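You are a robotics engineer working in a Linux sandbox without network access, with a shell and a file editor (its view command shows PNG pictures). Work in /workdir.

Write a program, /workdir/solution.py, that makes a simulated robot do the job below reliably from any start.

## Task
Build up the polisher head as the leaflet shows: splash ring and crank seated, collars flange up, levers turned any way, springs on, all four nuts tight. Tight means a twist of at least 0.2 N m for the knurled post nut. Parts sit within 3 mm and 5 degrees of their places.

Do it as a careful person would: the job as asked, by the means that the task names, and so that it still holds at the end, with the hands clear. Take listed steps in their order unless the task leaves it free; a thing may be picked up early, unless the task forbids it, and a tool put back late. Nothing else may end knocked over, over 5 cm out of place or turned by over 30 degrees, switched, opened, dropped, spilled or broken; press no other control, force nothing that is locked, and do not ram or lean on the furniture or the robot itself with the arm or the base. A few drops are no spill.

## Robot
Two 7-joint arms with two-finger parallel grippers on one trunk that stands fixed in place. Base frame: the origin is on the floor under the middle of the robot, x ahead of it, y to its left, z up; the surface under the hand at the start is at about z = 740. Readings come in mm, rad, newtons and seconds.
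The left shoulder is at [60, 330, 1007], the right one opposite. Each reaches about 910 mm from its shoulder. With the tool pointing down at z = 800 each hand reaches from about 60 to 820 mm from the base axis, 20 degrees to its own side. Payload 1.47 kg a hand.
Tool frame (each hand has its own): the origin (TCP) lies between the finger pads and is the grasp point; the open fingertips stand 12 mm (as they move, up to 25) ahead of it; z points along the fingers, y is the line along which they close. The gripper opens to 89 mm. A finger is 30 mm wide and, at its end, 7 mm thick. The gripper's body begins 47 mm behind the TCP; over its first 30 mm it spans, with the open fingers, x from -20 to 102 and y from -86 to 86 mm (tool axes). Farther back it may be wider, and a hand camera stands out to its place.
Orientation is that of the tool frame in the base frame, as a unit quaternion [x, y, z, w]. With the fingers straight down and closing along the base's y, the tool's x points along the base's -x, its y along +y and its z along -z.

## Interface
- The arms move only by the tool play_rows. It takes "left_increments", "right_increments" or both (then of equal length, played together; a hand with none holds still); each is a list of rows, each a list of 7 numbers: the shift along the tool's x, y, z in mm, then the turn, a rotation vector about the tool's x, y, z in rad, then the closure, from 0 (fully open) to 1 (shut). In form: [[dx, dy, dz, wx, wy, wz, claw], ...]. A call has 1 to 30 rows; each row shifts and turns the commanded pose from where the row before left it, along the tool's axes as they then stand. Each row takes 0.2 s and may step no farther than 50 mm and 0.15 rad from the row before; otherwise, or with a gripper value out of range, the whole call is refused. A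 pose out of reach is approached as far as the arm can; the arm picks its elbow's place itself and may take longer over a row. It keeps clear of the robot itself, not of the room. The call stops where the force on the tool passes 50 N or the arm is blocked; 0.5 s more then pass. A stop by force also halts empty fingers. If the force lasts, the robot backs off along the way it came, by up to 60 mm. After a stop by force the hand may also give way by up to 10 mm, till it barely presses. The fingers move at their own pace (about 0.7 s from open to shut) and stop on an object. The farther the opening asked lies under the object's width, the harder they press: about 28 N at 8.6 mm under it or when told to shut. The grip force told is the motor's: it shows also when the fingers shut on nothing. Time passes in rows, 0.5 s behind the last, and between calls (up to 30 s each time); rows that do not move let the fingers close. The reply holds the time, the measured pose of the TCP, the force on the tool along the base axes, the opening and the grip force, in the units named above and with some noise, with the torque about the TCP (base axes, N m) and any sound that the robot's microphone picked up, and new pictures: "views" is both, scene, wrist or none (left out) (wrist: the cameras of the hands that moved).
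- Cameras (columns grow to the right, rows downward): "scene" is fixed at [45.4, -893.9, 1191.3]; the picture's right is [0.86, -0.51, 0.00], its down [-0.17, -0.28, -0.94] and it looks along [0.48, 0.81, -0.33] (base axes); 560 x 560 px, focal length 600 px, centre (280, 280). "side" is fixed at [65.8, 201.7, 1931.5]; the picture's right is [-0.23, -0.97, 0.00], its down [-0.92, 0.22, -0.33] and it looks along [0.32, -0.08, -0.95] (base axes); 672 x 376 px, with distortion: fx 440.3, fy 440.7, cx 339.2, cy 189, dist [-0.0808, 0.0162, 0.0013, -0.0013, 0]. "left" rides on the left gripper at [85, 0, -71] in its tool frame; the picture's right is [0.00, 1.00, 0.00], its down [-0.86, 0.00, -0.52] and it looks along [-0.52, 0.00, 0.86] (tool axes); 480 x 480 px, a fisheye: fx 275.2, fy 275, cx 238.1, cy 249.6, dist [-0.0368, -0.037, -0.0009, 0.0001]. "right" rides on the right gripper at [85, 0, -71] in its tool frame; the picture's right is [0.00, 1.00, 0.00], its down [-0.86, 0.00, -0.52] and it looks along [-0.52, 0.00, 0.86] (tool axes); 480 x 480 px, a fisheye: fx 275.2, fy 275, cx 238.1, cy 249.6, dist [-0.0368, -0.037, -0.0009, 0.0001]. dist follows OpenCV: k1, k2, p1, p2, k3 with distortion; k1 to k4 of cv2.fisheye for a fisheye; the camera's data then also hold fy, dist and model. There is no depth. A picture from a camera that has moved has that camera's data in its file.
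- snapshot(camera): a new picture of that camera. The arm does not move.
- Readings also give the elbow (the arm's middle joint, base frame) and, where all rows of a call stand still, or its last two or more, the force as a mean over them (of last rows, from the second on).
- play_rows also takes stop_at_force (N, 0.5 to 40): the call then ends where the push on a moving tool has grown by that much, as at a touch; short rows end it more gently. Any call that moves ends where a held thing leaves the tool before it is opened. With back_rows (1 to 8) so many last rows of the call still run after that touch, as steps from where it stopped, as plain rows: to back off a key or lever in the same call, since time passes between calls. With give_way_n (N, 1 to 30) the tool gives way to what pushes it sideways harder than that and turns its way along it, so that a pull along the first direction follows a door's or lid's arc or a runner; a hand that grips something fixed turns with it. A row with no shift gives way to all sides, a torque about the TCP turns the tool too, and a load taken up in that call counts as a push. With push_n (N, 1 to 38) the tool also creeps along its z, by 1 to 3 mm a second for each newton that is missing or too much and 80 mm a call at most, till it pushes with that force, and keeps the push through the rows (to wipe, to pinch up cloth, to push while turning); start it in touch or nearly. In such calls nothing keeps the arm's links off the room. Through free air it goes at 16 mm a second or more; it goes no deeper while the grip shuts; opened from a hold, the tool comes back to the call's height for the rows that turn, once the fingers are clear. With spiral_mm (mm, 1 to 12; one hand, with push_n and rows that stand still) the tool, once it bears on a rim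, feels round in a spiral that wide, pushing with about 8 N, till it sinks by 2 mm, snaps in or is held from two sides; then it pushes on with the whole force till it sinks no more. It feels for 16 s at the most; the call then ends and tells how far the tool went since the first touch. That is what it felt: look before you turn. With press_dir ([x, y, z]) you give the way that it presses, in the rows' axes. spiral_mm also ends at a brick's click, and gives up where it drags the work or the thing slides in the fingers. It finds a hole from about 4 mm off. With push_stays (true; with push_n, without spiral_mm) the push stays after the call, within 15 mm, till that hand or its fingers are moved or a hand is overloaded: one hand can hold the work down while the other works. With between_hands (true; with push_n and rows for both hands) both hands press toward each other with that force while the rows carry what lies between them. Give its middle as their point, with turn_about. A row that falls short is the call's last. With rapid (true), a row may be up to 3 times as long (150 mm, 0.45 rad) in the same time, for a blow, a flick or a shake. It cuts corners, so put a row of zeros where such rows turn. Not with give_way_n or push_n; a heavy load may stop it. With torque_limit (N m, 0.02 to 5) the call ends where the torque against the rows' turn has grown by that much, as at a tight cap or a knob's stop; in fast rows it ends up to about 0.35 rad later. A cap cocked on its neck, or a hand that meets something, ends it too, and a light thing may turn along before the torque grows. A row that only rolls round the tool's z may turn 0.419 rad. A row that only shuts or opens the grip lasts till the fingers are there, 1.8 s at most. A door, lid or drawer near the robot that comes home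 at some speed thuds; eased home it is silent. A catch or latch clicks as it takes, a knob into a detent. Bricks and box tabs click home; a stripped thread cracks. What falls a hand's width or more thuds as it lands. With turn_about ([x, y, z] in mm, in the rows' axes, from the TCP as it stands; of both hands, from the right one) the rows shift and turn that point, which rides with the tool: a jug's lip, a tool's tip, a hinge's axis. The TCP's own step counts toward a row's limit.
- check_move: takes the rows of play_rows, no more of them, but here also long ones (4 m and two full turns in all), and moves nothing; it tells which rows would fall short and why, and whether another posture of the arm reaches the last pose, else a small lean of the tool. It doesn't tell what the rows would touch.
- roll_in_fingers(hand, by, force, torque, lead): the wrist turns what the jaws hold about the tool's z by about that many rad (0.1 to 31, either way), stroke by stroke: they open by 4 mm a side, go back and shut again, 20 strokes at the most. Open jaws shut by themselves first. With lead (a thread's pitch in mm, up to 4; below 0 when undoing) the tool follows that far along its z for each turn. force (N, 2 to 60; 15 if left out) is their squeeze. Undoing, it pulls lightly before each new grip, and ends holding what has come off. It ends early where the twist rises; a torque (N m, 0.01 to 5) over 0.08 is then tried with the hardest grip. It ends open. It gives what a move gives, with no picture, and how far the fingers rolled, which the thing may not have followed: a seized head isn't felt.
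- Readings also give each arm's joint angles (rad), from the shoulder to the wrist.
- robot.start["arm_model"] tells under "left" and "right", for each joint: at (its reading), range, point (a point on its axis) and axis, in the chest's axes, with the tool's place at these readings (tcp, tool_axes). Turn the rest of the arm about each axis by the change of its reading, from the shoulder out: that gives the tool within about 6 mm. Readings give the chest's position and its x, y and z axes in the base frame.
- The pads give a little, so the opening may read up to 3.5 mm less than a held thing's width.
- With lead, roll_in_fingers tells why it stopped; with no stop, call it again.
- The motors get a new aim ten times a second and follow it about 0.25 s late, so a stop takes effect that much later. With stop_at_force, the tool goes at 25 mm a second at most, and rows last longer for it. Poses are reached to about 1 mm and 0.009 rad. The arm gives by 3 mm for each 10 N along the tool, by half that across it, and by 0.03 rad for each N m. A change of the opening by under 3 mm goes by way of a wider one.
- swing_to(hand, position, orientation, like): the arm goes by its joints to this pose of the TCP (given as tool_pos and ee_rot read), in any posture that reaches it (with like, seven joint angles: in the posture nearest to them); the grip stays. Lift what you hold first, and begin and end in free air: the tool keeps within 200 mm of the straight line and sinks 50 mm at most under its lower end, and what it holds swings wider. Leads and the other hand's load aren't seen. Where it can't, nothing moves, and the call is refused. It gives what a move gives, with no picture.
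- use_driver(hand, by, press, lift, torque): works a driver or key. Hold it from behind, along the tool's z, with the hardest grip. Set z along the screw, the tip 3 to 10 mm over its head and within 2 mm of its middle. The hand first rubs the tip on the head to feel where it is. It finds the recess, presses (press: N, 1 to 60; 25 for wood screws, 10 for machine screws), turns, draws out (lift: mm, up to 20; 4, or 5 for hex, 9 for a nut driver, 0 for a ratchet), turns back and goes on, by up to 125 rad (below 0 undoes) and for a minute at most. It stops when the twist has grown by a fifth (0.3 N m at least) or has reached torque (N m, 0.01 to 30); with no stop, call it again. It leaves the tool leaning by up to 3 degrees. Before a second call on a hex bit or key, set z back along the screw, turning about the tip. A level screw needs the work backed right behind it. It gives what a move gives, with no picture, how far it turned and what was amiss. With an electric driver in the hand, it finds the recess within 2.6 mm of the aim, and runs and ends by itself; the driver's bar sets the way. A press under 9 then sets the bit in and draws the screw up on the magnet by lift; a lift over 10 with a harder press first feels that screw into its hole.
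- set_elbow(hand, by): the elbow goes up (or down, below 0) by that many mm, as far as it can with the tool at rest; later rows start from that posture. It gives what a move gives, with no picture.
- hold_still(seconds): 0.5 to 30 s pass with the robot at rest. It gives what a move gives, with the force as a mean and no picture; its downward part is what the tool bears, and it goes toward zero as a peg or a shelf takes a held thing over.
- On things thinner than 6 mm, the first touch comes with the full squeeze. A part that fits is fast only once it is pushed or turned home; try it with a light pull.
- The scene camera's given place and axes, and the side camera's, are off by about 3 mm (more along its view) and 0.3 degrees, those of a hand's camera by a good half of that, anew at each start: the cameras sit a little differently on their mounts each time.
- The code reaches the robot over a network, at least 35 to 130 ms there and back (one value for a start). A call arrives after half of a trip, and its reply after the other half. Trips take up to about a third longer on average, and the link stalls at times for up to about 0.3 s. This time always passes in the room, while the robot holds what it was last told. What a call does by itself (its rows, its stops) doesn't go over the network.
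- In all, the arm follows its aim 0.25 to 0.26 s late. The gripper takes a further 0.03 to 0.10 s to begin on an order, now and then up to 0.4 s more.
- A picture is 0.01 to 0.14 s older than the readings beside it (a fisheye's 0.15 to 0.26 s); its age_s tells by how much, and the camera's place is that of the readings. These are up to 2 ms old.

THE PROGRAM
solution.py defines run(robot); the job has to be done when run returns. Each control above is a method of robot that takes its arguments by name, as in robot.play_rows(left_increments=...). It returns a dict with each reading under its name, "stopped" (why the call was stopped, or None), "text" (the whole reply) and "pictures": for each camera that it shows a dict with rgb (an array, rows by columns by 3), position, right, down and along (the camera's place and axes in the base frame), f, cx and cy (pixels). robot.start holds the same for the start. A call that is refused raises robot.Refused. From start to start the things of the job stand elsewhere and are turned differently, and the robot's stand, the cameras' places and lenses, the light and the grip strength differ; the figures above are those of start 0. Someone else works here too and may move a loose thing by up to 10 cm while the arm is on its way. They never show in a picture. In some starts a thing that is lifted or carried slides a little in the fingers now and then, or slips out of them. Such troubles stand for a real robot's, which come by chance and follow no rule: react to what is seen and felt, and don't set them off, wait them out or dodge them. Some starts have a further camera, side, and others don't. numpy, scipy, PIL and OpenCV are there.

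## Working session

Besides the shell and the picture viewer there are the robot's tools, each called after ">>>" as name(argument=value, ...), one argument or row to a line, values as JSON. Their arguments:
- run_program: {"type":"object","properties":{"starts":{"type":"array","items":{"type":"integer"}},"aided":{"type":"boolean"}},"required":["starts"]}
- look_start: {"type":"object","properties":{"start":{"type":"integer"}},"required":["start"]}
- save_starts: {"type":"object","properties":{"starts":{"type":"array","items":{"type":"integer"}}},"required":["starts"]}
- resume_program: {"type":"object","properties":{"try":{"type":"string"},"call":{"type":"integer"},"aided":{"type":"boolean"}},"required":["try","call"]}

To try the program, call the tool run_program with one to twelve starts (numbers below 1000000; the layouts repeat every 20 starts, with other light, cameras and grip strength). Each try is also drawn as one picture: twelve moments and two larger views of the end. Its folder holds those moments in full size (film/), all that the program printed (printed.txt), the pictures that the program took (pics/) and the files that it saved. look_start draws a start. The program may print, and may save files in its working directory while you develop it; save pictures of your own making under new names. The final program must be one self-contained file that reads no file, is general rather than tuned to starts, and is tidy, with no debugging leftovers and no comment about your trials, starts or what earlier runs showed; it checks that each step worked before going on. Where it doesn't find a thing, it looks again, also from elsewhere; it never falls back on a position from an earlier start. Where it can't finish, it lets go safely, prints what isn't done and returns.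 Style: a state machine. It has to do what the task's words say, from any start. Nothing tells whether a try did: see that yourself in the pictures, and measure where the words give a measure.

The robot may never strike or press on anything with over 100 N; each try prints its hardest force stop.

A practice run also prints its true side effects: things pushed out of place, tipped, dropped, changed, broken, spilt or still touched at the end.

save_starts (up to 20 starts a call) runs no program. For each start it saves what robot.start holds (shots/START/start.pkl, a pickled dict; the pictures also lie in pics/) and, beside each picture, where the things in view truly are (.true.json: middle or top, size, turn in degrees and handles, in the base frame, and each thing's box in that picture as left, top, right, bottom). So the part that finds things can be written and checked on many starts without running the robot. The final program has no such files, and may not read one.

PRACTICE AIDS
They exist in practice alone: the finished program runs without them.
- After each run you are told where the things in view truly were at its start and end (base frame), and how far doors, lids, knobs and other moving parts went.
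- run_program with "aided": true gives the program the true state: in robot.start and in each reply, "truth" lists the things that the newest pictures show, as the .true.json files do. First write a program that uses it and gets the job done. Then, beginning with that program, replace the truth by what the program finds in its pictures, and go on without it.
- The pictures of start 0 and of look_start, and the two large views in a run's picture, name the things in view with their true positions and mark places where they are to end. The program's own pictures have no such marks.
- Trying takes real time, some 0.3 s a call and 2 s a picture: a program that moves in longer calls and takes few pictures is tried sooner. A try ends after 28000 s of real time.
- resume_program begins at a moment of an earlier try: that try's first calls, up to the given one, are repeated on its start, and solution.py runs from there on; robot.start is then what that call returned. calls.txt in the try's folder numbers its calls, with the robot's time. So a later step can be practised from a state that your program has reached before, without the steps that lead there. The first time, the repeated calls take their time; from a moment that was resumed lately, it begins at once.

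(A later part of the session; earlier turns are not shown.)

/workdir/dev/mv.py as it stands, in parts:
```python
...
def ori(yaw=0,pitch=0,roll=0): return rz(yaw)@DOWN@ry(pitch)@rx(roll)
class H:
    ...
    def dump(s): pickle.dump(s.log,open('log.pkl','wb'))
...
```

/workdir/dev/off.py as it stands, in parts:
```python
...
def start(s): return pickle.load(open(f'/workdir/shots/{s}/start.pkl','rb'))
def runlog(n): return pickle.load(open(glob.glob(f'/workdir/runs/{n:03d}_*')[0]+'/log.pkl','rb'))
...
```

```bash
cd /workdir; ls; ls src dev runs; cat src/a_base.py
```

```text
dev
main.py
pics
runs
shots
solution.py
src
start0
view
dev:
__pycache__
ba.py
build.sh
cam.py
e0.pkl
ld.py
mv.py
off.py
pl.py
t1.py
t2.py
t3.py
t4.py
t5.py
t6.py

runs:
002_start1
003_start0
004_start0
005_start0
006_start0
007_start0
008_start0
009_start0

src:
a_base.py
b_view.py
c_fixtures.py
"""Builds up the polisher head: ring, crank, collars, levers, springs, nuts.

Lengths are in mm, angles in degrees unless named otherwise, and poses are in the base frame.
"""
import functools
import itertools
from dataclasses import dataclass, field

import cv2
import numpy as np
from scipy.optimize import least_squares
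from scipy.spatial.transform import Rotation

# Dimensions of the bench and the fixtures on it.
BENCH = 740.0
PLATE_TOP, PLATE_HALF = 786.0, 113.0
BOSS_TOP, BOSS_RADIUS, STUB_TOP = 792.0, 48.0, 802.0
POST_TIP, POST_OFFSET, POST_RADIUS = 866.5, 94.0, 6.0
STRIP_TOP, STRIP_HALF = 752.0, (25.0, 135.0)
PEG_TOP, PEG_RADIUS, PEG_OFFSETS = 768.0, 5.0, (-105.0, -35.0, 35.0, 105.0)
LEAFLET_HALF, LEAFLET_LENGTH, LEAFLET_LEAN = 212.0, 300.0, 30.0

UP = np.array([0.0, 0.0, 1.0])
DOWN = np.diag([-1.0, 1.0, -1.0])


# ---------------------------------------------------------------- geometry

def turn(axis, degrees):
    """Rotation matrix about 'x', 'y' or 'z'."""
    return Rotation.from_euler(axis, degrees, degrees=True).as_matrix()


def unit(v):
    v = np.asarray(v, float)
    return v / (np.linalg.norm(v, axis=-1, keepdims=True) + 1e-12)


def heading(v):
    return float(np.degrees(np.arctan2(v[1], v[0])))


def wrap(degrees):
    return (degrees + 180.0) % 360.0 - 180.0


def angle_between(a, b):
    return float(np.degrees(np.arccos(np.clip(unit(a) @ unit(b), -1.0, 1.0))))


def flat_distance(a, b):
    return float(np.hypot(a[0] - b[0], a[1] - b[1]))


class Pose:
    """A position p and a rotation R."""

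    def __init__(self, p=(0.0, 0.0, 0.0), R=None):
        self.p = np.array(p, float)
        self.R = np.eye(3) if R is None else np.array(R, float)

    def __matmul__(self, other):
        return Pose(self.apply(other.p), self.R @ other.R)

    def apply(self, points):
        return np.asarray(points, float) @ self.R.T + self.p

    def local(self, points):
        return (np.asarray(points, float) - self.p) @ self.R

    def inverse(self):
        return Pose(-self.p @ self.R, self.R.T)

    def shifted(self, by):
        return Pose(self.p + by, self.R)

    def at_height(self, z):
        return Pose([self.p[0], self.p[1], z], self.R)

    @property
    def tilt(self):
        return angle_between(self.R[:, 2], UP)

    @property
    def yaw(self):
        return heading(self.R[:, 0])


def circle(radius, z, count=48, centre=(0.0, 0.0)):
    """Points and tangents of a level circle."""
    a = (np.arange(count) + 0.5) * 2 * np.pi / count
    points = np.stack([centre[0] + radius * np.cos(a), centre[1] + radius * np.sin(a), np.full(count, z)], 1)
    return points, np.stack([-np.sin(a), np.cos(a), np.zeros(count)], 1)


def segment(a, b, count):
    """Points and tangents of a straight edge."""
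    return np.linspace(a, b, count), np.tile(unit(np.subtract(b, a)), (count, 1))


def joined(*curves):
    return tuple(np.concatenate(column) for column in zip(*curves))


def box_corners(half_x, half_y, z0, z1):
    return np.array(list(itertools.product((-half_x, half_x), (-half_y, half_y), (z0, z1))))
```

```bash
cd /workdir; cat src/b_view.py src/c_fixtures.py
```

```text
# ---------------------------------------------------------------- pictures

def ramp(value, low, high):
    return np.clip((value - low) / (high - low), 0.0, 1.0)


def lookup(image, uv, interpolation=cv2.INTER_LINEAR):
    """Samples an image at an array of pixel positions; outside it reads zero."""
    flat = np.ascontiguousarray(uv, np.float32).reshape(-1, 2)
    padded = np.concatenate([flat, np.zeros((-len(flat) % 1024, 2), np.float32)]).reshape(-1, 1024, 2)
    values = cv2.remap(image, padded, None, interpolation)
    return values.reshape((-1,) + image.shape[2:])[:len(flat)].reshape(uv.shape[:-1] + image.shape[2:])


class View:
    """A hand camera's fisheye picture, with its colours sorted against the green mat."""

    def __init__(self, picture, tool, gap, mount_error=(0.0, 0.0, 0.0)):
        self.rgb = picture["rgb"].astype(np.float32)
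        self.tool, self.gap = tool, gap
        u, _, vt = np.linalg.svd(np.array([picture["right"], picture["down"], picture["along"]], float).T)
        self.pose = Pose(np.array(picture["position"], float) + tool.R @ mount_error, u @ vt)
        self.focal = np.array([picture["f"], picture.get("fy", picture["f"])])
        self.centre = np.array([picture["cx"], picture["cy"]])
        self.dist = np.array(picture["dist"], float)

    def _spread(self, theta):
        k, t2 = self.dist, theta * theta
        return 1 + t2 * (k[0] + t2 * (k[1] + t2 * (k[2] + t2 * k[3])))

    def project(self, points):
        q = self.pose.local(points)
        r = np.hypot(q[..., 0], q[..., 1]) + 1e-9
        theta = np.arctan2(r, q[..., 2])
        radius = np.where(theta < 1.3, theta * self._spread(theta), 3.0)
        return q[..., :2] * (radius / r)[..., None] * self.focal + self.centre

    def mask_of(self, corners, grow=0):
        """The pixels that a convex body with these corners covers."""
        pairs = np.array(list(itertools.combinations(corners, 2)))
        outline = np.linspace(pairs[:, 0], pairs[:, 1], 7).reshape(-1, 3)
        uv = self.project(outline)
        uv = uv[np.linalg.norm(uv - self.centre, axis=1) < 2 * self.focal[0]]
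        mask = np.zeros(self.rgb.shape[:2], np.uint8)
        if len(uv) > 2:
            cv2.fillConvexPoly(mask, cv2.convexHull(np.round(uv).astype(np.int32)), 1)
        return cv2.dilate(mask, cv2.getStructuringElement(cv2.MORPH_ELLIPSE, (2 * grow + 1,) * 2)) > 0

    def clear(self):
        """1 where the room is seen: inside the lens circle and not behind the gripper."""
        rows, columns = np.indices(self.rgb.shape[:2])
        seen = np.hypot(columns - self.centre[0], rows - self.centre[1]) < 0.97 * self.focal[0]
        half, tip = self.gap / 2, fingertip(self.gap)
        for side, (half_x, y0, y1, z0, z1) in itertools.product((-1, 1), (
                (15.5, 0, 8, tip - 40, tip), (11, 0, 15, tip - 52, tip - 10), (11, 8, 45, tip - 62, tip - 45))):
            body = box_corners(half_x, (y1 - y0) / 2, z0, z1) + [0, side * (half + (y0 + y1) / 2), 0]
            seen &= ~self.mask_of(self.tool.apply(body), grow=2)
        seen[np.hypot(columns - self.centre[0], rows - self.centre[1] + 2 * self.focal[1]) > 2.58 * self.focal[1]] = False
        return seen.astype(np.float32)

    def colours(self):
        """How much each pixel looks like mat, steel, wood, brass, blue or black plastic (0 to 1)."""
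        rgb = cv2.GaussianBlur(self.rgb, (0, 0), 0.5) + 4
        red, blue = np.log(rgb[..., 0] / rgb[..., 1]), np.log(rgb[..., 2] / rgb[..., 1])
        green = (red < -0.25) & (blue < 0.05) & (blue > -0.35) & (rgb[..., 1] > 45) & (self.clear > 0)
        mat = [np.median(c[green]) for c in (red, blue, rgb[..., 1])] if green.sum() > 300 else [-0.46, -0.13, 115.0]
        red, blue, light = red - mat[0], blue - mat[1], rgb[..., 1] / mat[2]
        cool = blue - 0.37 * red
        grey = ramp(red, 0.08, 0.34) * ramp(cool, -0.2, -0.1) * (1 - ramp(cool, 0.14, 0.26))
        glare = ramp(rgb[..., 1], 215, 250)
        brass = 1 - ramp(blue - 0.14 * glare, -0.3, -0.14)
        maps = {
            "mat": (1 - ramp(red, 0.1, 0.3)) * (1 - ramp(np.abs(blue), 0.1, 0.22)),
            "steel": grey,
            "wood": ramp(red, 0.3, 0.5) * (1 - ramp(cool, -0.2, -0.1)) * (1 - brass),
            "brass": brass,
            "blue": ramp(cool, 0.12, 0.36),
            "black": grey * (1 - ramp(light, 0.75, 0.95)),
        }
        return {name: (value * self.clear).astype(np.float32) for name, value in maps.items()}

    def find_edges(self, points, tangents, reach):
        """Looks across the projected curve for the strongest colour step near each of its points.

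        Returns the pixels found, the directions searched and the strength of each step.
        """
        uv = self.project(points)
        along = unit(self.project(points + 0.1 * tangents) - uv)
        across = np.stack([along[:, 1], -along[:, 0]], 1)
        steps = np.arange(-reach - 1, reach + 1.01, 0.5)
        profile = lookup(self.rgb, uv[:, None] + across[:, None] * steps[:, None], cv2.INTER_CUBIC)
        slope, steps = np.linalg.norm(profile[:, 2:] - profile[:, :-2], axis=2), steps[1:-1]
        best = np.argmax((slope * np.exp(-0.5 * (steps / reach) ** 2))[:, 1:-1], 1) + 1
        before, peak, after = (slope[np.arange(len(best)), best + i] for i in (-1, 0, 1))
        shift = steps[best] + 0.5 * np.clip(0.5 * (before - after) / np.minimum(before - 2 * peak + after, -1e-6), -1, 1)
        return uv + across * shift[:, None], across, peak


def fit_edges(views, curves, start, sigma, reaches=(4, 3, 2, 2), masked=True):
    """Adjusts parameters until model curves lie on the edges in the pictures.

    curves(x, view) gives the points and tangents; sigma says how far each parameter is expected
    to be from start. Returns the parameters and the share of points that lie on an edge.
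    """
    start = x = np.array(start, float)
    share = 0.0
    for reach in reaches:
        found = []
        for view in views:
            points, tangents = curves(x, view)
            uv, across, strength = view.find_edges(points, tangents, reach)
            seen = lookup(view.clear, uv) > 0.5 if masked else np.ones(len(uv), bool)
            found.append((view, uv, across, ramp(strength, 4, 14) * seen, seen))

        def misses(x):
            return np.concatenate([((v.project(curves(x, v)[0]) - uv) * across).sum(1) for v, uv, across, _, _ in found])

        weight = np.concatenate([f[3] for f in found])
        x = least_squares(lambda x: np.r_[misses(x) * weight, 0.5 * (x - start) / sigma], x,
                          loss="soft_l1", f_scale=0.3, x_scale=sigma, max_nfev=12).x
        seen = np.concatenate([f[4] for f in found])
        share = float(((np.abs(misses(x)) < 1.0) & (weight > 0.4)).sum() / max(seen.sum(), 0.4 * len(seen)))
    return x, share


def fingertip(gap):
    """How far the fingertips stand ahead of the TCP at this opening."""
    return float(np.interp(gap, [0, 20, 40, 56, 70, 80, 89], [24.5, 24.6, 23.5, 21.6, 18.8, 15.8, 12.0]))


# ---------------------------------------------------------------- finding the fixtures

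FINGER_EDGES = dict(pad=44.35, pad_tip=12.0, pad_back=-15.0, outer=51.5, tip=12.0, front=15.0)


def mount_error(views):
    """How far a hand camera sits from its stated place (tool axes), from the open fingers' outline."""
    e = FINGER_EDGES
    points, tangents = joined(*[segment(*np.array(ends) * [1, side, 1], count) for side in (-1, 1) for ends, count in (
        (((11, e["pad"], e["pad_tip"]), (-11, e["pad"], e["pad_tip"])), 14),
        (((e["pad_back"], e["pad"], 8), (e["pad_back"], e["pad"], -16)), 14),
        (((e["front"], 47.3, e["tip"]), (e["front"], 50.3, e["tip"])), 10),
        (((e["front"], e["outer"], 10.5), (e["front"], e["outer"], 3)), 10))])

    def curves(x, view):
        return view.tool.apply(points - x), tangents @ view.tool.R.T

    return fit_edges(views, curves, np.zeros(3), np.full(3, 3.0), reaches=(9, 7, 4, 2, 2), masked=False)


class Chart:
    """The bench seen from straight above."""

    CELL = 3.0
    X, Y = np.meshgrid(np.arange(130.0, 1000.0, CELL), np.arange(-800.0, 900.0, CELL), indexing="ij")

    def __init__(self, views, z):
        self.points = np.stack([self.X, self.Y, np.full_like(self.X, z)], -1)
        self.views = [(v, v.project(self.points), unit(v.pose.p - self.points)[..., 2] ** 4) for v in views]

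    def layer(self, colour):
        """From -1 where the views do not show that colour to 1 where they do; 0 where none sees."""
        shown = sum(w * lookup(2 * v.colours[colour] - v.clear, uv) for v, uv, w in self.views)
        seen = sum(w * lookup(v.clear, uv) for v, uv, w in self.views)
        return (shown / (seen + 0.01)).astype(np.float32)

    def best_match(self, stencils, reach, yaws):
        """The level pose at which stencils {colour: weight(x, y)} fit best, and how well (-1 to 1)."""
        layers = {colour: self.layer(colour) for colour in stencils}
        cells = int(reach / self.CELL)
        offsets = self.CELL * np.stack(np.mgrid[-cells:cells + 1, -cells:cells + 1], -1)
        best = (None, -np.inf)
        for yaw in yaws:
            x, y = np.moveaxis(offsets @ turn("z", yaw)[:2, :2], -1, 0)
            kernels = {colour: np.float32(stencil(x, y)) for colour, stencil in stencils.items()}
            score = sum(cv2.filter2D(layers[colour], -1, kernel / np.abs(kernel).sum(), borderType=cv2.BORDER_CONSTANT)
                        for colour, kernel in kernels.items()) / len(kernels)
            cell = np.unravel_index(np.argmax(score), score.shape)
            if score[cell] > best[1]:
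                best = (Pose(self.points[cell], turn("z", yaw)), float(score[cell]))
        return best


def band(value, low, high):
    return (value > low) & (value < high)


def find_plate(views):
    """The plate's pose (at the middle of its top), to a few mm."""
    def edge(x, y):
        return np.maximum(np.abs(x), np.abs(y)) - PLATE_HALF

    pose, score = Chart(views, PLATE_TOP).best_match(
        {"steel": lambda x, y: band(edge(x, y), -40, 0), "mat": lambda x, y: band(edge(x, y), 0, 15)},
        190, np.arange(-45, 45, 2.0))
    return pose if score > 0.5 else None


def refine_plate(views, plate):
    """The plate's exact pose from its four edges; None if they are not where expected."""
    def curves(x, _):
        half = PLATE_HALF + x[3]
        points, tangents = joined(*[segment(*np.array([[half, -70, 0], [half, 70, 0]]) @ turn("z", a), 30)
                                    for a in (0, 90, 180, 270)])
        R = turn("z", x[2])
        return points @ R.T + [x[0], x[1], PLATE_TOP], tangents @ R.T

    x, share = fit_edges(views, curves, [*plate.p[:2], plate.yaw, 0], [5, 5, 3, 0.5], reaches=(9, 5, 3, 2))
    return Pose([x[0], x[1], PLATE_TOP], turn("z", x[2])) if share > 0.5 else None


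def find_strip(views):
    """The wooden peg strip's pose (at the middle of its top); None if there is none."""
    def edge(x, y):
        return np.maximum(np.abs(x) - STRIP_HALF[0], np.abs(y) - STRIP_HALF[1])

    strip, score = Chart(views, STRIP_TOP).best_match(
        {"wood": lambda x, y: edge(x, y) < 0, "mat": lambda x, y: band(edge(x, y), 0, 15)}, 160, np.arange(-90, 90, 2.0))
    if score < 0.4:
        return None

    def curves(x, view):
        pose, parts = Pose([x[0], x[1], STRIP_TOP], turn("z", x[2])), []
        eye = Pose(strip.p, strip.R).local(view.pose.p)
        for axis, side in itertools.product((0, 1), (-1, 1)):
            ends = np.zeros((2, 3))
            ends[:, axis], ends[:, 1 - axis] = side * STRIP_HALF[axis], np.array([-0.9, 0.9]) * STRIP_HALF[1 - axis]
            ends[:, 2] = BENCH - STRIP_TOP if side * eye[axis] > STRIP_HALF[axis] else 0
            parts.append(segment(*pose.apply(ends), 24 - 14 * axis))
        return joined(*parts)

    near = sorted(views, key=lambda v: np.linalg.norm(v.pose.p - strip.p))[:3]
    x, _ = fit_edges(near, curves, [*strip.p[:2], strip.yaw], [3, 3, 1.5])
    return Pose([x[0], x[1], STRIP_TOP], turn("z", x[2]))


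def find_leaflet(views, plate):
    """The pose of the middle of the leaflet's lower edge, x pointing behind it; None if there is none."""
    chart = Chart(views, BENCH + 2)
    chart.views = [(v, uv, w * (chart.X > plate.p[0] + PLATE_HALF)) for v, uv, w in chart.views]
    pose, score = chart.best_match(
        {"steel": lambda x, y: band(x, 0, 15) & (np.abs(y) < LEAFLET_HALF),
         "mat": lambda x, y: band(x, -15, 0) & (np.abs(y) < LEAFLET_HALF)
         | band(x, -15, 20) & band(np.abs(y) - LEAFLET_HALF, 8, 50)}, 280, np.arange(-40, 40, 1.0))
    return pose.at_height(BENCH) if score > 0.4 else None
```

```bash
cd /workdir; cat dev/mv.py dev/off.py dev/cam.py dev/ld.py dev/build.sh
```

```text
import numpy as np, pickle, time
from scipy.spatial.transform import Rotation as Rot
DOWN=np.diag([-1.,1,-1])
def rz(a): return Rot.from_rotvec([0,0,np.radians(a)]).as_matrix()
def ry(a): return Rot.from_rotvec([0,np.radians(a),0]).as_matrix()
def rx(a): return Rot.from_rotvec([np.radians(a),0,0]).as_matrix()
def ori(yaw=0,pitch=0,roll=0): return rz(yaw)@DOWN@ry(pitch)@rx(roll)
class H:
    def __init__(s,robot):
        s.r=robot; s.last=robot.start; s.claw={'left':0,'right':0}; s.log=[]
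    def pose(s,h):
        return np.array(s.last[h+'_tool_pos']),Rot.from_quat(s.last[h+'_ee_rot']).as_matrix()
    def rows(s,h,p,R,step=40,p0=None,R0=None):
        if p0 is None: p0,R0=s.pose(h)
        p=np.array(p,float)
        w=Rot.from_matrix(R0.T@R).as_rotvec()
        n=int(max(1,np.ceil(np.linalg.norm(p-p0)/step),np.ceil(np.linalg.norm(w)/0.14)))
        out=[];Rc=R0
        for i in range(n):
            out.append(list(map(float,list(Rc.T@(p-p0)/n)+list(w/n)+[s.claw[h]])))
            Rc=Rc@Rot.from_rotvec(w/n).as_matrix()
        return out
    def play(s,h,rows,tag='',**k):
        s.last=s.r.play_rows(**{h+'_increments':rows},**k)
        s.rep(h,tag); return s.last
    def rep(s,h,tag):
        l=s.last
        print(tag,'t',l['clock'],h,l[h+'_tool_pos'],l[h+'_ee_rot'],'F',l[h+'_wrist_force'],'T',l[h+'_wrist_torque'],'gap',l[h+'_finger_gap'],l[h+'_finger_force'],l['stopped'])
        s.log.append((tag,h,dict(l)))
    def go(s,h,p,R=None,tag='',step=40,**k):
        if R is None: R=s.pose(h)[1]
        rows=s.rows(h,p,R,step)
        while len(rows)>30:
            s.play(h,rows[:30],**{a:b for a,b in k.items() if a!='views'}); rows=rows[30:]
            if s.last['stopped']: return s.last
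        return s.play(h,rows,tag,**k)
    def grip(s,h,c,tag='grip',**k):
        s.claw[h]=c; return s.play(h,[[0,0,0,0,0,0,c]],tag,**k)
    def snap(s,h,tag,cam=None):
        r=s.r.snapshot(camera=cam or h); s.log.append((tag,h,dict(s.last,pictures=r['pictures']))); return r
    def dump(s): pickle.dump(s.log,open('log.pkl','wb'))
def look(s,h,p,R,tag,n=3):
    rows=s.rows(h,p,R)+[[0,0,0,0,0,0,s.claw[h]]]*n
    while len(rows)>30:
        s.play(h,rows[:27]); rows=rows[27:]
    return s.play(h,rows,tag,views='wrist')
H.look=look
import sys;sys.path.insert(0,'/workdir')
from main import *
import pickle,json,glob
np.set_printoptions(precision=2,suppress=True,linewidth=200)
def tool(l,h): return Pose(l[h+'_tool_pos'],Rotation.from_quat(l[h+'_ee_rot']).as_matrix())
def mkview(l,h,e=(0,0,0)): return View(l['pictures'][h],tool(l,h),l[h+'_finger_gap'],np.array(e,float))
def start(s): return pickle.load(open(f'/workdir/shots/{s}/start.pkl','rb'))
def runlog(n): return pickle.load(open(glob.glob(f'/workdir/runs/{n:03d}_*')[0]+'/log.pkl','rb'))
def save(n,rgb): cv2.imwrite('/workdir/view/'+n,np.clip(rgb,0,255).astype(np.uint8)[...,::-1])
def grid(ims,cols):
    H=max(i.shape[0] for i in ims);W=max(i.shape[1] for i in ims)
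    ims=[cv2.copyMakeBorder(np.clip(i,0,255).astype(np.uint8),0,H-i.shape[0],0,W-i.shape[1],0) for i in ims]
    while len(ims)%cols: ims.append(ims[0]*0)
    return np.vstack([np.hstack(ims[i:i+cols]) for i in range(0,len(ims),cols)])
def classes(v):
    c=v.colours;o=np.zeros(v.rgb.shape)
    for k,col in dict(mat=(0,70,0),steel=(230,230,230),wood=(160,80,30),brass=(255,230,0),blue=(0,80,255),black=(-80,-200,-60)).items(): o+=c[k][...,None]*col
    return o
import numpy as np, cv2, pickle
class Cam:
    def __init__(s,d):
        s.d=d; s.rgb=d['rgb']; s.p=np.array(d['position'],float)
        R=np.array([d['right'],d['down'],d['along']],float).T
        u,_,vt=np.linalg.svd(R); s.R=u@vt
        s.f=np.array([d['f'],d.get('fy',d['f'])]); s.c=np.array([d['cx'],d['cy']]); s.k=np.array(d.get('dist',[0,0,0,0,0]),float); s.model=d.get('model')
    def proj(s,P):
        q=(np.asarray(P,float)-s.p)@s.R
        if s.model=='fisheye':
            r=np.hypot(q[...,0],q[...,1])+1e-12; t=np.arctan2(r,q[...,2]); t2=t*t;k=s.k
            td=t*(1+t2*(k[0]+t2*(k[1]+t2*(k[2]+t2*k[3]))))
            td=np.where(t>1.3,10,td)
            return q[...,:2]*(td/r)[...,None]*s.f+s.c
        x=q[...,0]/q[...,2];y=q[...,1]/q[...,2];r2=x*x+y*y;k=s.k
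        g=1+k[0]*r2+k[1]*r2*r2
        return np.stack([x*g+2*k[2]*x*y+k[3]*(r2+2*x*x),y*g+k[2]*(r2+2*y*y)+2*k[3]*x*y],-1)*s.f+s.c
    def ray(s,uv):
        m=(np.asarray(uv,float)-s.c)/s.f
        if s.model=='fisheye':
            td=np.linalg.norm(m,axis=-1)+1e-12;t=td.copy();k=s.k
            for _ in range(12):
                t2=t*t;t=td/(1+t2*(k[0]+t2*(k[1]+t2*(k[2]+t2*k[3]))))
            q=np.concatenate([m*(np.sin(t)/td)[...,None],np.cos(t)[...,None]],-1)
        else:
            q=np.concatenate([m,np.ones(m.shape[:-1]+(1,))],-1);q/=np.linalg.norm(q,axis=-1,keepdims=True)
        return q@s.R.T
    def hit(s,uv,z):
        d=s.ray(uv);return s.p+d*((z-s.p[2])/d[...,2])[...,None]
    def top(s,x0,x1,y0,y1,z,res=1.0):
        xs=np.arange(x1,x0,-res);ys=np.arange(y1,y0,-res)
        X,Y=np.meshgrid(xs,ys,indexing='ij')
        uv=s.proj(np.stack([X,Y,X*0+z],-1)).astype(np.float32)
        return cv2.remap(s.rgb,uv[...,0],uv[...,1],cv2.INTER_CUBIC)
def tri(cams,uvs):
    A=np.zeros((3,3));b=np.zeros(3)
    for c,uv in zip(cams,uvs):
        d=c.ray(np.array(uv,float));M=np.eye(3)-np.outer(d,d);A+=M;b+=M@c.p
    return np.linalg.solve(A,b)
def save(n,rgb): cv2.imwrite(n,rgb[...,::-1])
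from cam import *
import glob
def load(n):
    d=glob.glob(f'/workdir/runs/{n:03d}_*')[0]
    log=pickle.load(open(d+'/log.pkl','rb'))
    P={}
    for t,h,l in log:
        for k,v in l.get('pictures',{}).items():
            c=Cam(v); c.l=l; c.h=k; P[t if k==h else t+'_'+k]=c
    return P
def mont(P,names,fn,crop=None,f=1,cols=3):
    ims=[]
    for n in names:
        im=P[n].rgb.copy()
        if crop: im=im[crop[1]:crop[3],crop[0]:crop[2]]
        im=cv2.resize(im,None,fx=f,fy=f,interpolation=cv2.INTER_CUBIC)
        cv2.putText(im,n,(5,25),0,0.8,(255,255,0),2); ims.append(im)
    while len(ims)%cols: ims.append(ims[0]*0)
    save(fn,np.vstack([np.hstack(ims[i:i+cols]) for i in range(0,len(ims),cols)]))
cd /workdir; cat src/*.py > main.py
```

```bash
cd /workdir; cat > dev/t7.py <<'E'
from off import *
L=runlog(6)
print([(t,h) for t,h,l in L if l.get('pictures')])
L7=runlog(7)
print([(t,h) for t,h,l in L7 if l.get('pictures')])
s=start(0)
print(s.keys()); print(s['text'][:1500])
import pprint; pprint.pprint(s['arm_model'],width=200,compact=True)
E
cd dev; python t7.py; cat ../shots/0/pics/*left.true.json | head -c 1500
```

```text
[('calL0', 'left'), ('calL0b', 'left'), ('calL1', 'left'), ('calL1b', 'left'), ('calL2', 'left'), ('calL2b', 'left'), ('calL3', 'left'), ('calL4', 'left'), ('calL5', 'left'), ('calL6', 'left'), ('calL7', 'left'), ('crank0', 'left'), ('crank1', 'left'), ('ring0', 'left'), ('ring1', 'left'), ('plate0', 'left'), ('plate1', 'left'), ('plate2', 'left'), ('plate3', 'left'), ('stub0', 'left'), ('post0', 'left'), ('post1', 'left'), ('post2', 'left'), ('calR0', 'right'), ('calR1', 'right'), ('calR2', 'right'), ('calR3', 'right'), ('calR4', 'right'), ('calR5', 'right'), ('calR6', 'right'), ('calR7', 'right'), ('lev0', 'right'), ('lev1', 'right'),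 ('lev2', 'right'), ('lev3', 'right'), ('spr0', 'right'), ('spr1', 'right')]
[('ring lifted', 'left'), ('ring above', 'left'), ('ring seated', 'left'), ('ring after', 'left'), ('crank lifted', 'left'), ('crank above', 'left'), ('crank seated', 'left'), ('crank after', 'left'), ('collar lifted', 'left'), ('collar above', 'left'), ('collar seated', 'left'), ('collar after', 'left'), ('lever lifted', 'right'), ('lever above', 'right'), ('lever seated', 'right'), ('lever after', 'right'), ('spring lifted', 'right'), ('spring above', 'right'), ('spring seated', 'right'), ('spring after', 'right'), ('nut lifted', 'right'), ('nut above', 'right'), ('nut seated', 'right'), ('roll0', 'right'), ('roll1', 'right'), ('roll2', 'right'), ('end', 'right')]
dict_keys(['stopped', 'text', 'clock', 'left_tool_pos', 'left_ee_rot', 'left_wrist_force', 'left_wrist_torque', 'left_finger_gap', 'left_finger_force', 'left_joint angles', 'left_elbow', 'right_tool_pos', 'right_ee_rot', 'right_wrist_force', 'right_wrist_torque', 'right_finger_gap', 'right_finger_force', 'right_joint angles', 'right_elbow', 'chest position', 'chest axes', 'pictures', 'arm_model'])
clock: 0.0
left_tool_pos: [375.4, 271.0, 1106.9]
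left_ee_rot: [-0.001, 1.0, 0.0, 0.001]
left_wrist_force: [0.3, 0.3, -0.8]
left_wrist_torque: [0.01, -0.01, 0.02]
left_finger_gap: 88.7
left_finger_force: 0.1
left_joint angles: [1.475, -0.895, -0.738, 2.077, -0.567, 1.773, -2.311]
left_elbow: [77.8, 536.7, 1222.1]
right_tool_pos: [504.3, -75.8, 1083.8]
right_ee_rot: [0.0, 1.0, 0.0, 0.0]
right_wrist_force: [0.4, 0.0, 0.7]
right_wrist_torque: [0.04, -0.01, 0.0]
right_finger_gap: 88.6
right_finger_force: 0.0
right_joint angles: [0.333, 0.122, 0.204, 1.562, -0.024, 1.459, -2.602]
right_elbow: [140.8, -293.5, 1294.8]
chest position: [-0.1, 0.0, 1007.0]
chest axes: [[1.0, -0.0002, 0.0], [0.0002, 1.0, 0.0], [0.0, 0.0, 1.0]]
{'left': {'at': [1.47393, -0.89483, -0.73845, 2.07677, -0.56671, 1.77256, -2.31082],
          'axis': [[0.0, 0.0, -1.0], [0.9953, 0.0967, 0.0], [0.0754, -0.7764, -0.6257], [0.6953, 0.4907, -0.5251], [-0.6617, 0.7222, -0.2013], [0.7372, 0.6757, 0.0009], [-0.0013, 0.0001, 1.0]],
          'point': [[60.0, 330.0, 0.0], [60.0, 330.0, 0.0], [37.9, 557.5, 183.3], [75.4, 536.7, 213.6], [323.8, 327.1, 346.6], [323.8, 327.1, 346.6], [375.3, 271.1, 249.7]],
          'range': [[-3.05433, 3.05433], [-2.02458, 2.05949], [-3.05433, 3.05433], [-0.05236, 3.15905], [-3.05433, 3.05433], [-1.65806, 3.10669], [-3.05433, 3.05433]],
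          'slides': [False, False, False, False, False, False, False],
          'tcp': [375.5, 271.1, 99.9],
          'tool_axes': [[-1.0, -0.0019, -0.0013], [-0.0019, 1.0, -0.0001], [0.0013, -0.0001, -1.0]]},
 'right': {'at': [0.33266, 0.12182, 0.20403, 1.56242, -0.02513, 1.45979, -2.60316],
           'axis': [[0.0, 0.0, 1.0], [-0.3266, 0.9452, 0.0], [0.1149, 0.0397, 0.9926], [-0.5099, 0.8599, 0.0246], [0.8534, 0.5093, -0.1107], [-0.5125, 0.8587, -0.0003], [0.0001, -0.0002, -1.0]],
           'point': [[60.0, -330.0, 0.0], [60.0, -330.0, 0.0], [93.7, -318.4, 290.8], [138.4, -291.6, 284.6], [439.1, -114.5, 323.6], [439.1, -114.5, 323.6], [504.3, -75.5, 226.6]],
           'range': [[-3.05433, 3.05433], [-2.02458, 2.05949], [-3.05433, 3.05433], [-0.05236, 3.15905], [-3.05433, 3.05433], [-1.65806, 3.10669], [-3.05433, 3.05433]],
           'slides': [False, False, False, False, False, False, False],
           'tcp': [504.4, -75.6, 76.8],
           'tool_axes': [[-1.0, 0.0004, -0.0001], [0.0004, 1.0, -0.0002], [0.0001, -0.0002, -1.0]]}}
{"time_s": 0.0, "things": [{"name": "splash ring", "centre": [459.0, 384.0, 748.0], "size": [180.0, 180.0, 16.0], "yaw": 77.0, "tilt": 0, "foot_top_z": [740.0, 756.0], "box": [251, 148, 355, 250]}, {"name": "orbit crank", "centre": [526.0, 575.0, 753.0], "size": [56.0, 56.0, 27.0], "yaw": 32.0, "tilt": 0, "foot_top_z": [740.0, 767.0], "box": [375, 224, 401, 251]}, {"name": "post collar", "centre": [287.0, 389.0, 755.0], "size": [33.0, 31.0, 30.0], "yaw": -12.0, "tilt": 0, "foot_top_z": [740.0, 770.0], "box": [303, 91, 330, 115]}, {"name": "loose clamp lever", "centre": [699.0, -215.0, 751.0], "size": [86.0, 30.0, 24.0], "yaw": 150.0, "tilt": 13, "foot_top_z": [729.0, 772.0], "box": [47, 285, 58, 307]}, {"name": "pressure spring", "centre":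 [324.0, 149.0, 749.0], "size": [21.0, 20.0, 18.0], "yaw": 165.0, "tilt": 0, "foot_top_z": [740.0, 758.0], "box": [152, 117, 169, 132]}, {"name": "post collar", "centre": [305.0, 206.0, 755.0], "size": [33.0, 31.0, 30.0], "yaw": -178.0, "tilt": 0, "foot_top_z": [740.0, 770.0], "box": [182, 100, 205, 122]}, {"name": "loose clamp lever", "centre": [304.0, -58.0, 751.0], "size": [86.0, 30.0, 24.0], "yaw": -82.0, "tilt": 13, "foot_top_z": [729.0, 772.0], "box": [43, 117, 79, 142]}, {"name": "pressure spring", "centre": [287.0, 58.0, 749.0], "size": [21.0, 20.0, 18.0], "yaw": -119.0, "tilt": 0, "foot_top_z": [740.0, 758.0], "box": [100, 103, 117, 118]}, {"name": "post collar", "centre": [299.0, 453.0, 755.0], "size": [33.0, 31.0, 30.0], "yaw": 6.
```

View /workdir/start0/pics/000_side.png

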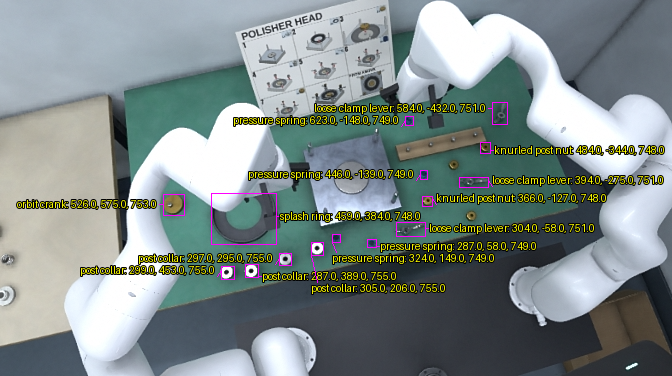

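```bash
cd /workdir; cat > solution.py <<'E'
import sys,time; sys.path.insert(0,'/workdir/dev')
from mv import *
def both(s,pl,Rl,pr,Rr,tag):
    a=s.rows('left',pl,Rl); b=s.rows('right',pr,Rr); n=max(len(a),len(b))+2
    z=[[0,0,0,0,0,0,0]]
    a+=z*(n-len(a)); b+=z*(n-len(b))
    s.last=s.r.play_rows(left_increments=a,right_increments=b,views='wrist'); s.log.append((tag,'both',dict(s.last)))
def go(s,h,p,R,tag):
    rows=s.rows(h,p,R)+[[0]*7]*2
    while len(rows)>30:
        s.r.play_rows(**{h+'_increments':rows[:27]}); rows=rows[27:]
    s.last=s.r.play_rows(**{h+'_increments':rows},views='wrist' if tag else 'none')
    if tag: s.log.append((tag,h,dict(s.last)))
    if s.last['stopped']: print(tag,s.last['stopped'])
def run(robot):
    t0=time.time()
    s=H(robot); s.log.append(('start','both',dict(robot.start)))
    both(s,(400,500,1010),ori(0),(400,-130,1010),ori(0),'s0')
    both(s,(400,180,1010),ori(0),(400,-430,1010),ori(0),'s1')
    both(s,(600,330,1030),ori(0,-0),(600,-200,1030),ori(0),'s2')
    levers={}
    for t,h,l in s.log:
        for th in l.get('truth',[]):
            if 'lever' in th['name']: levers[tuple(th['centre'])]=th
    both(s,(350,520,1030),ori(0),(400,-330,1030),ori(0),'s3')
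    for i,(c,th) in enumerate(sorted(levers.items(),key=lambda k:k[0][1])):
        c=np.array(c); h='right'
        if c[1]>150: continue
        for j,(yaw,z,back) in enumerate(((0,905,0),(-70 if c[0]>560 else -110,905,20))):
            R=ori(yaw); p=np.array([c[0],c[1],z])+R[:,0]*back
            go(s,h,p,R,f'lever{i}_{j}')
    s.dump()
    print('real',time.time()-t0,'sim',s.last['clock'], time.strftime('%X',time.gmtime(t0)))
E
```

```text
(no output)
```

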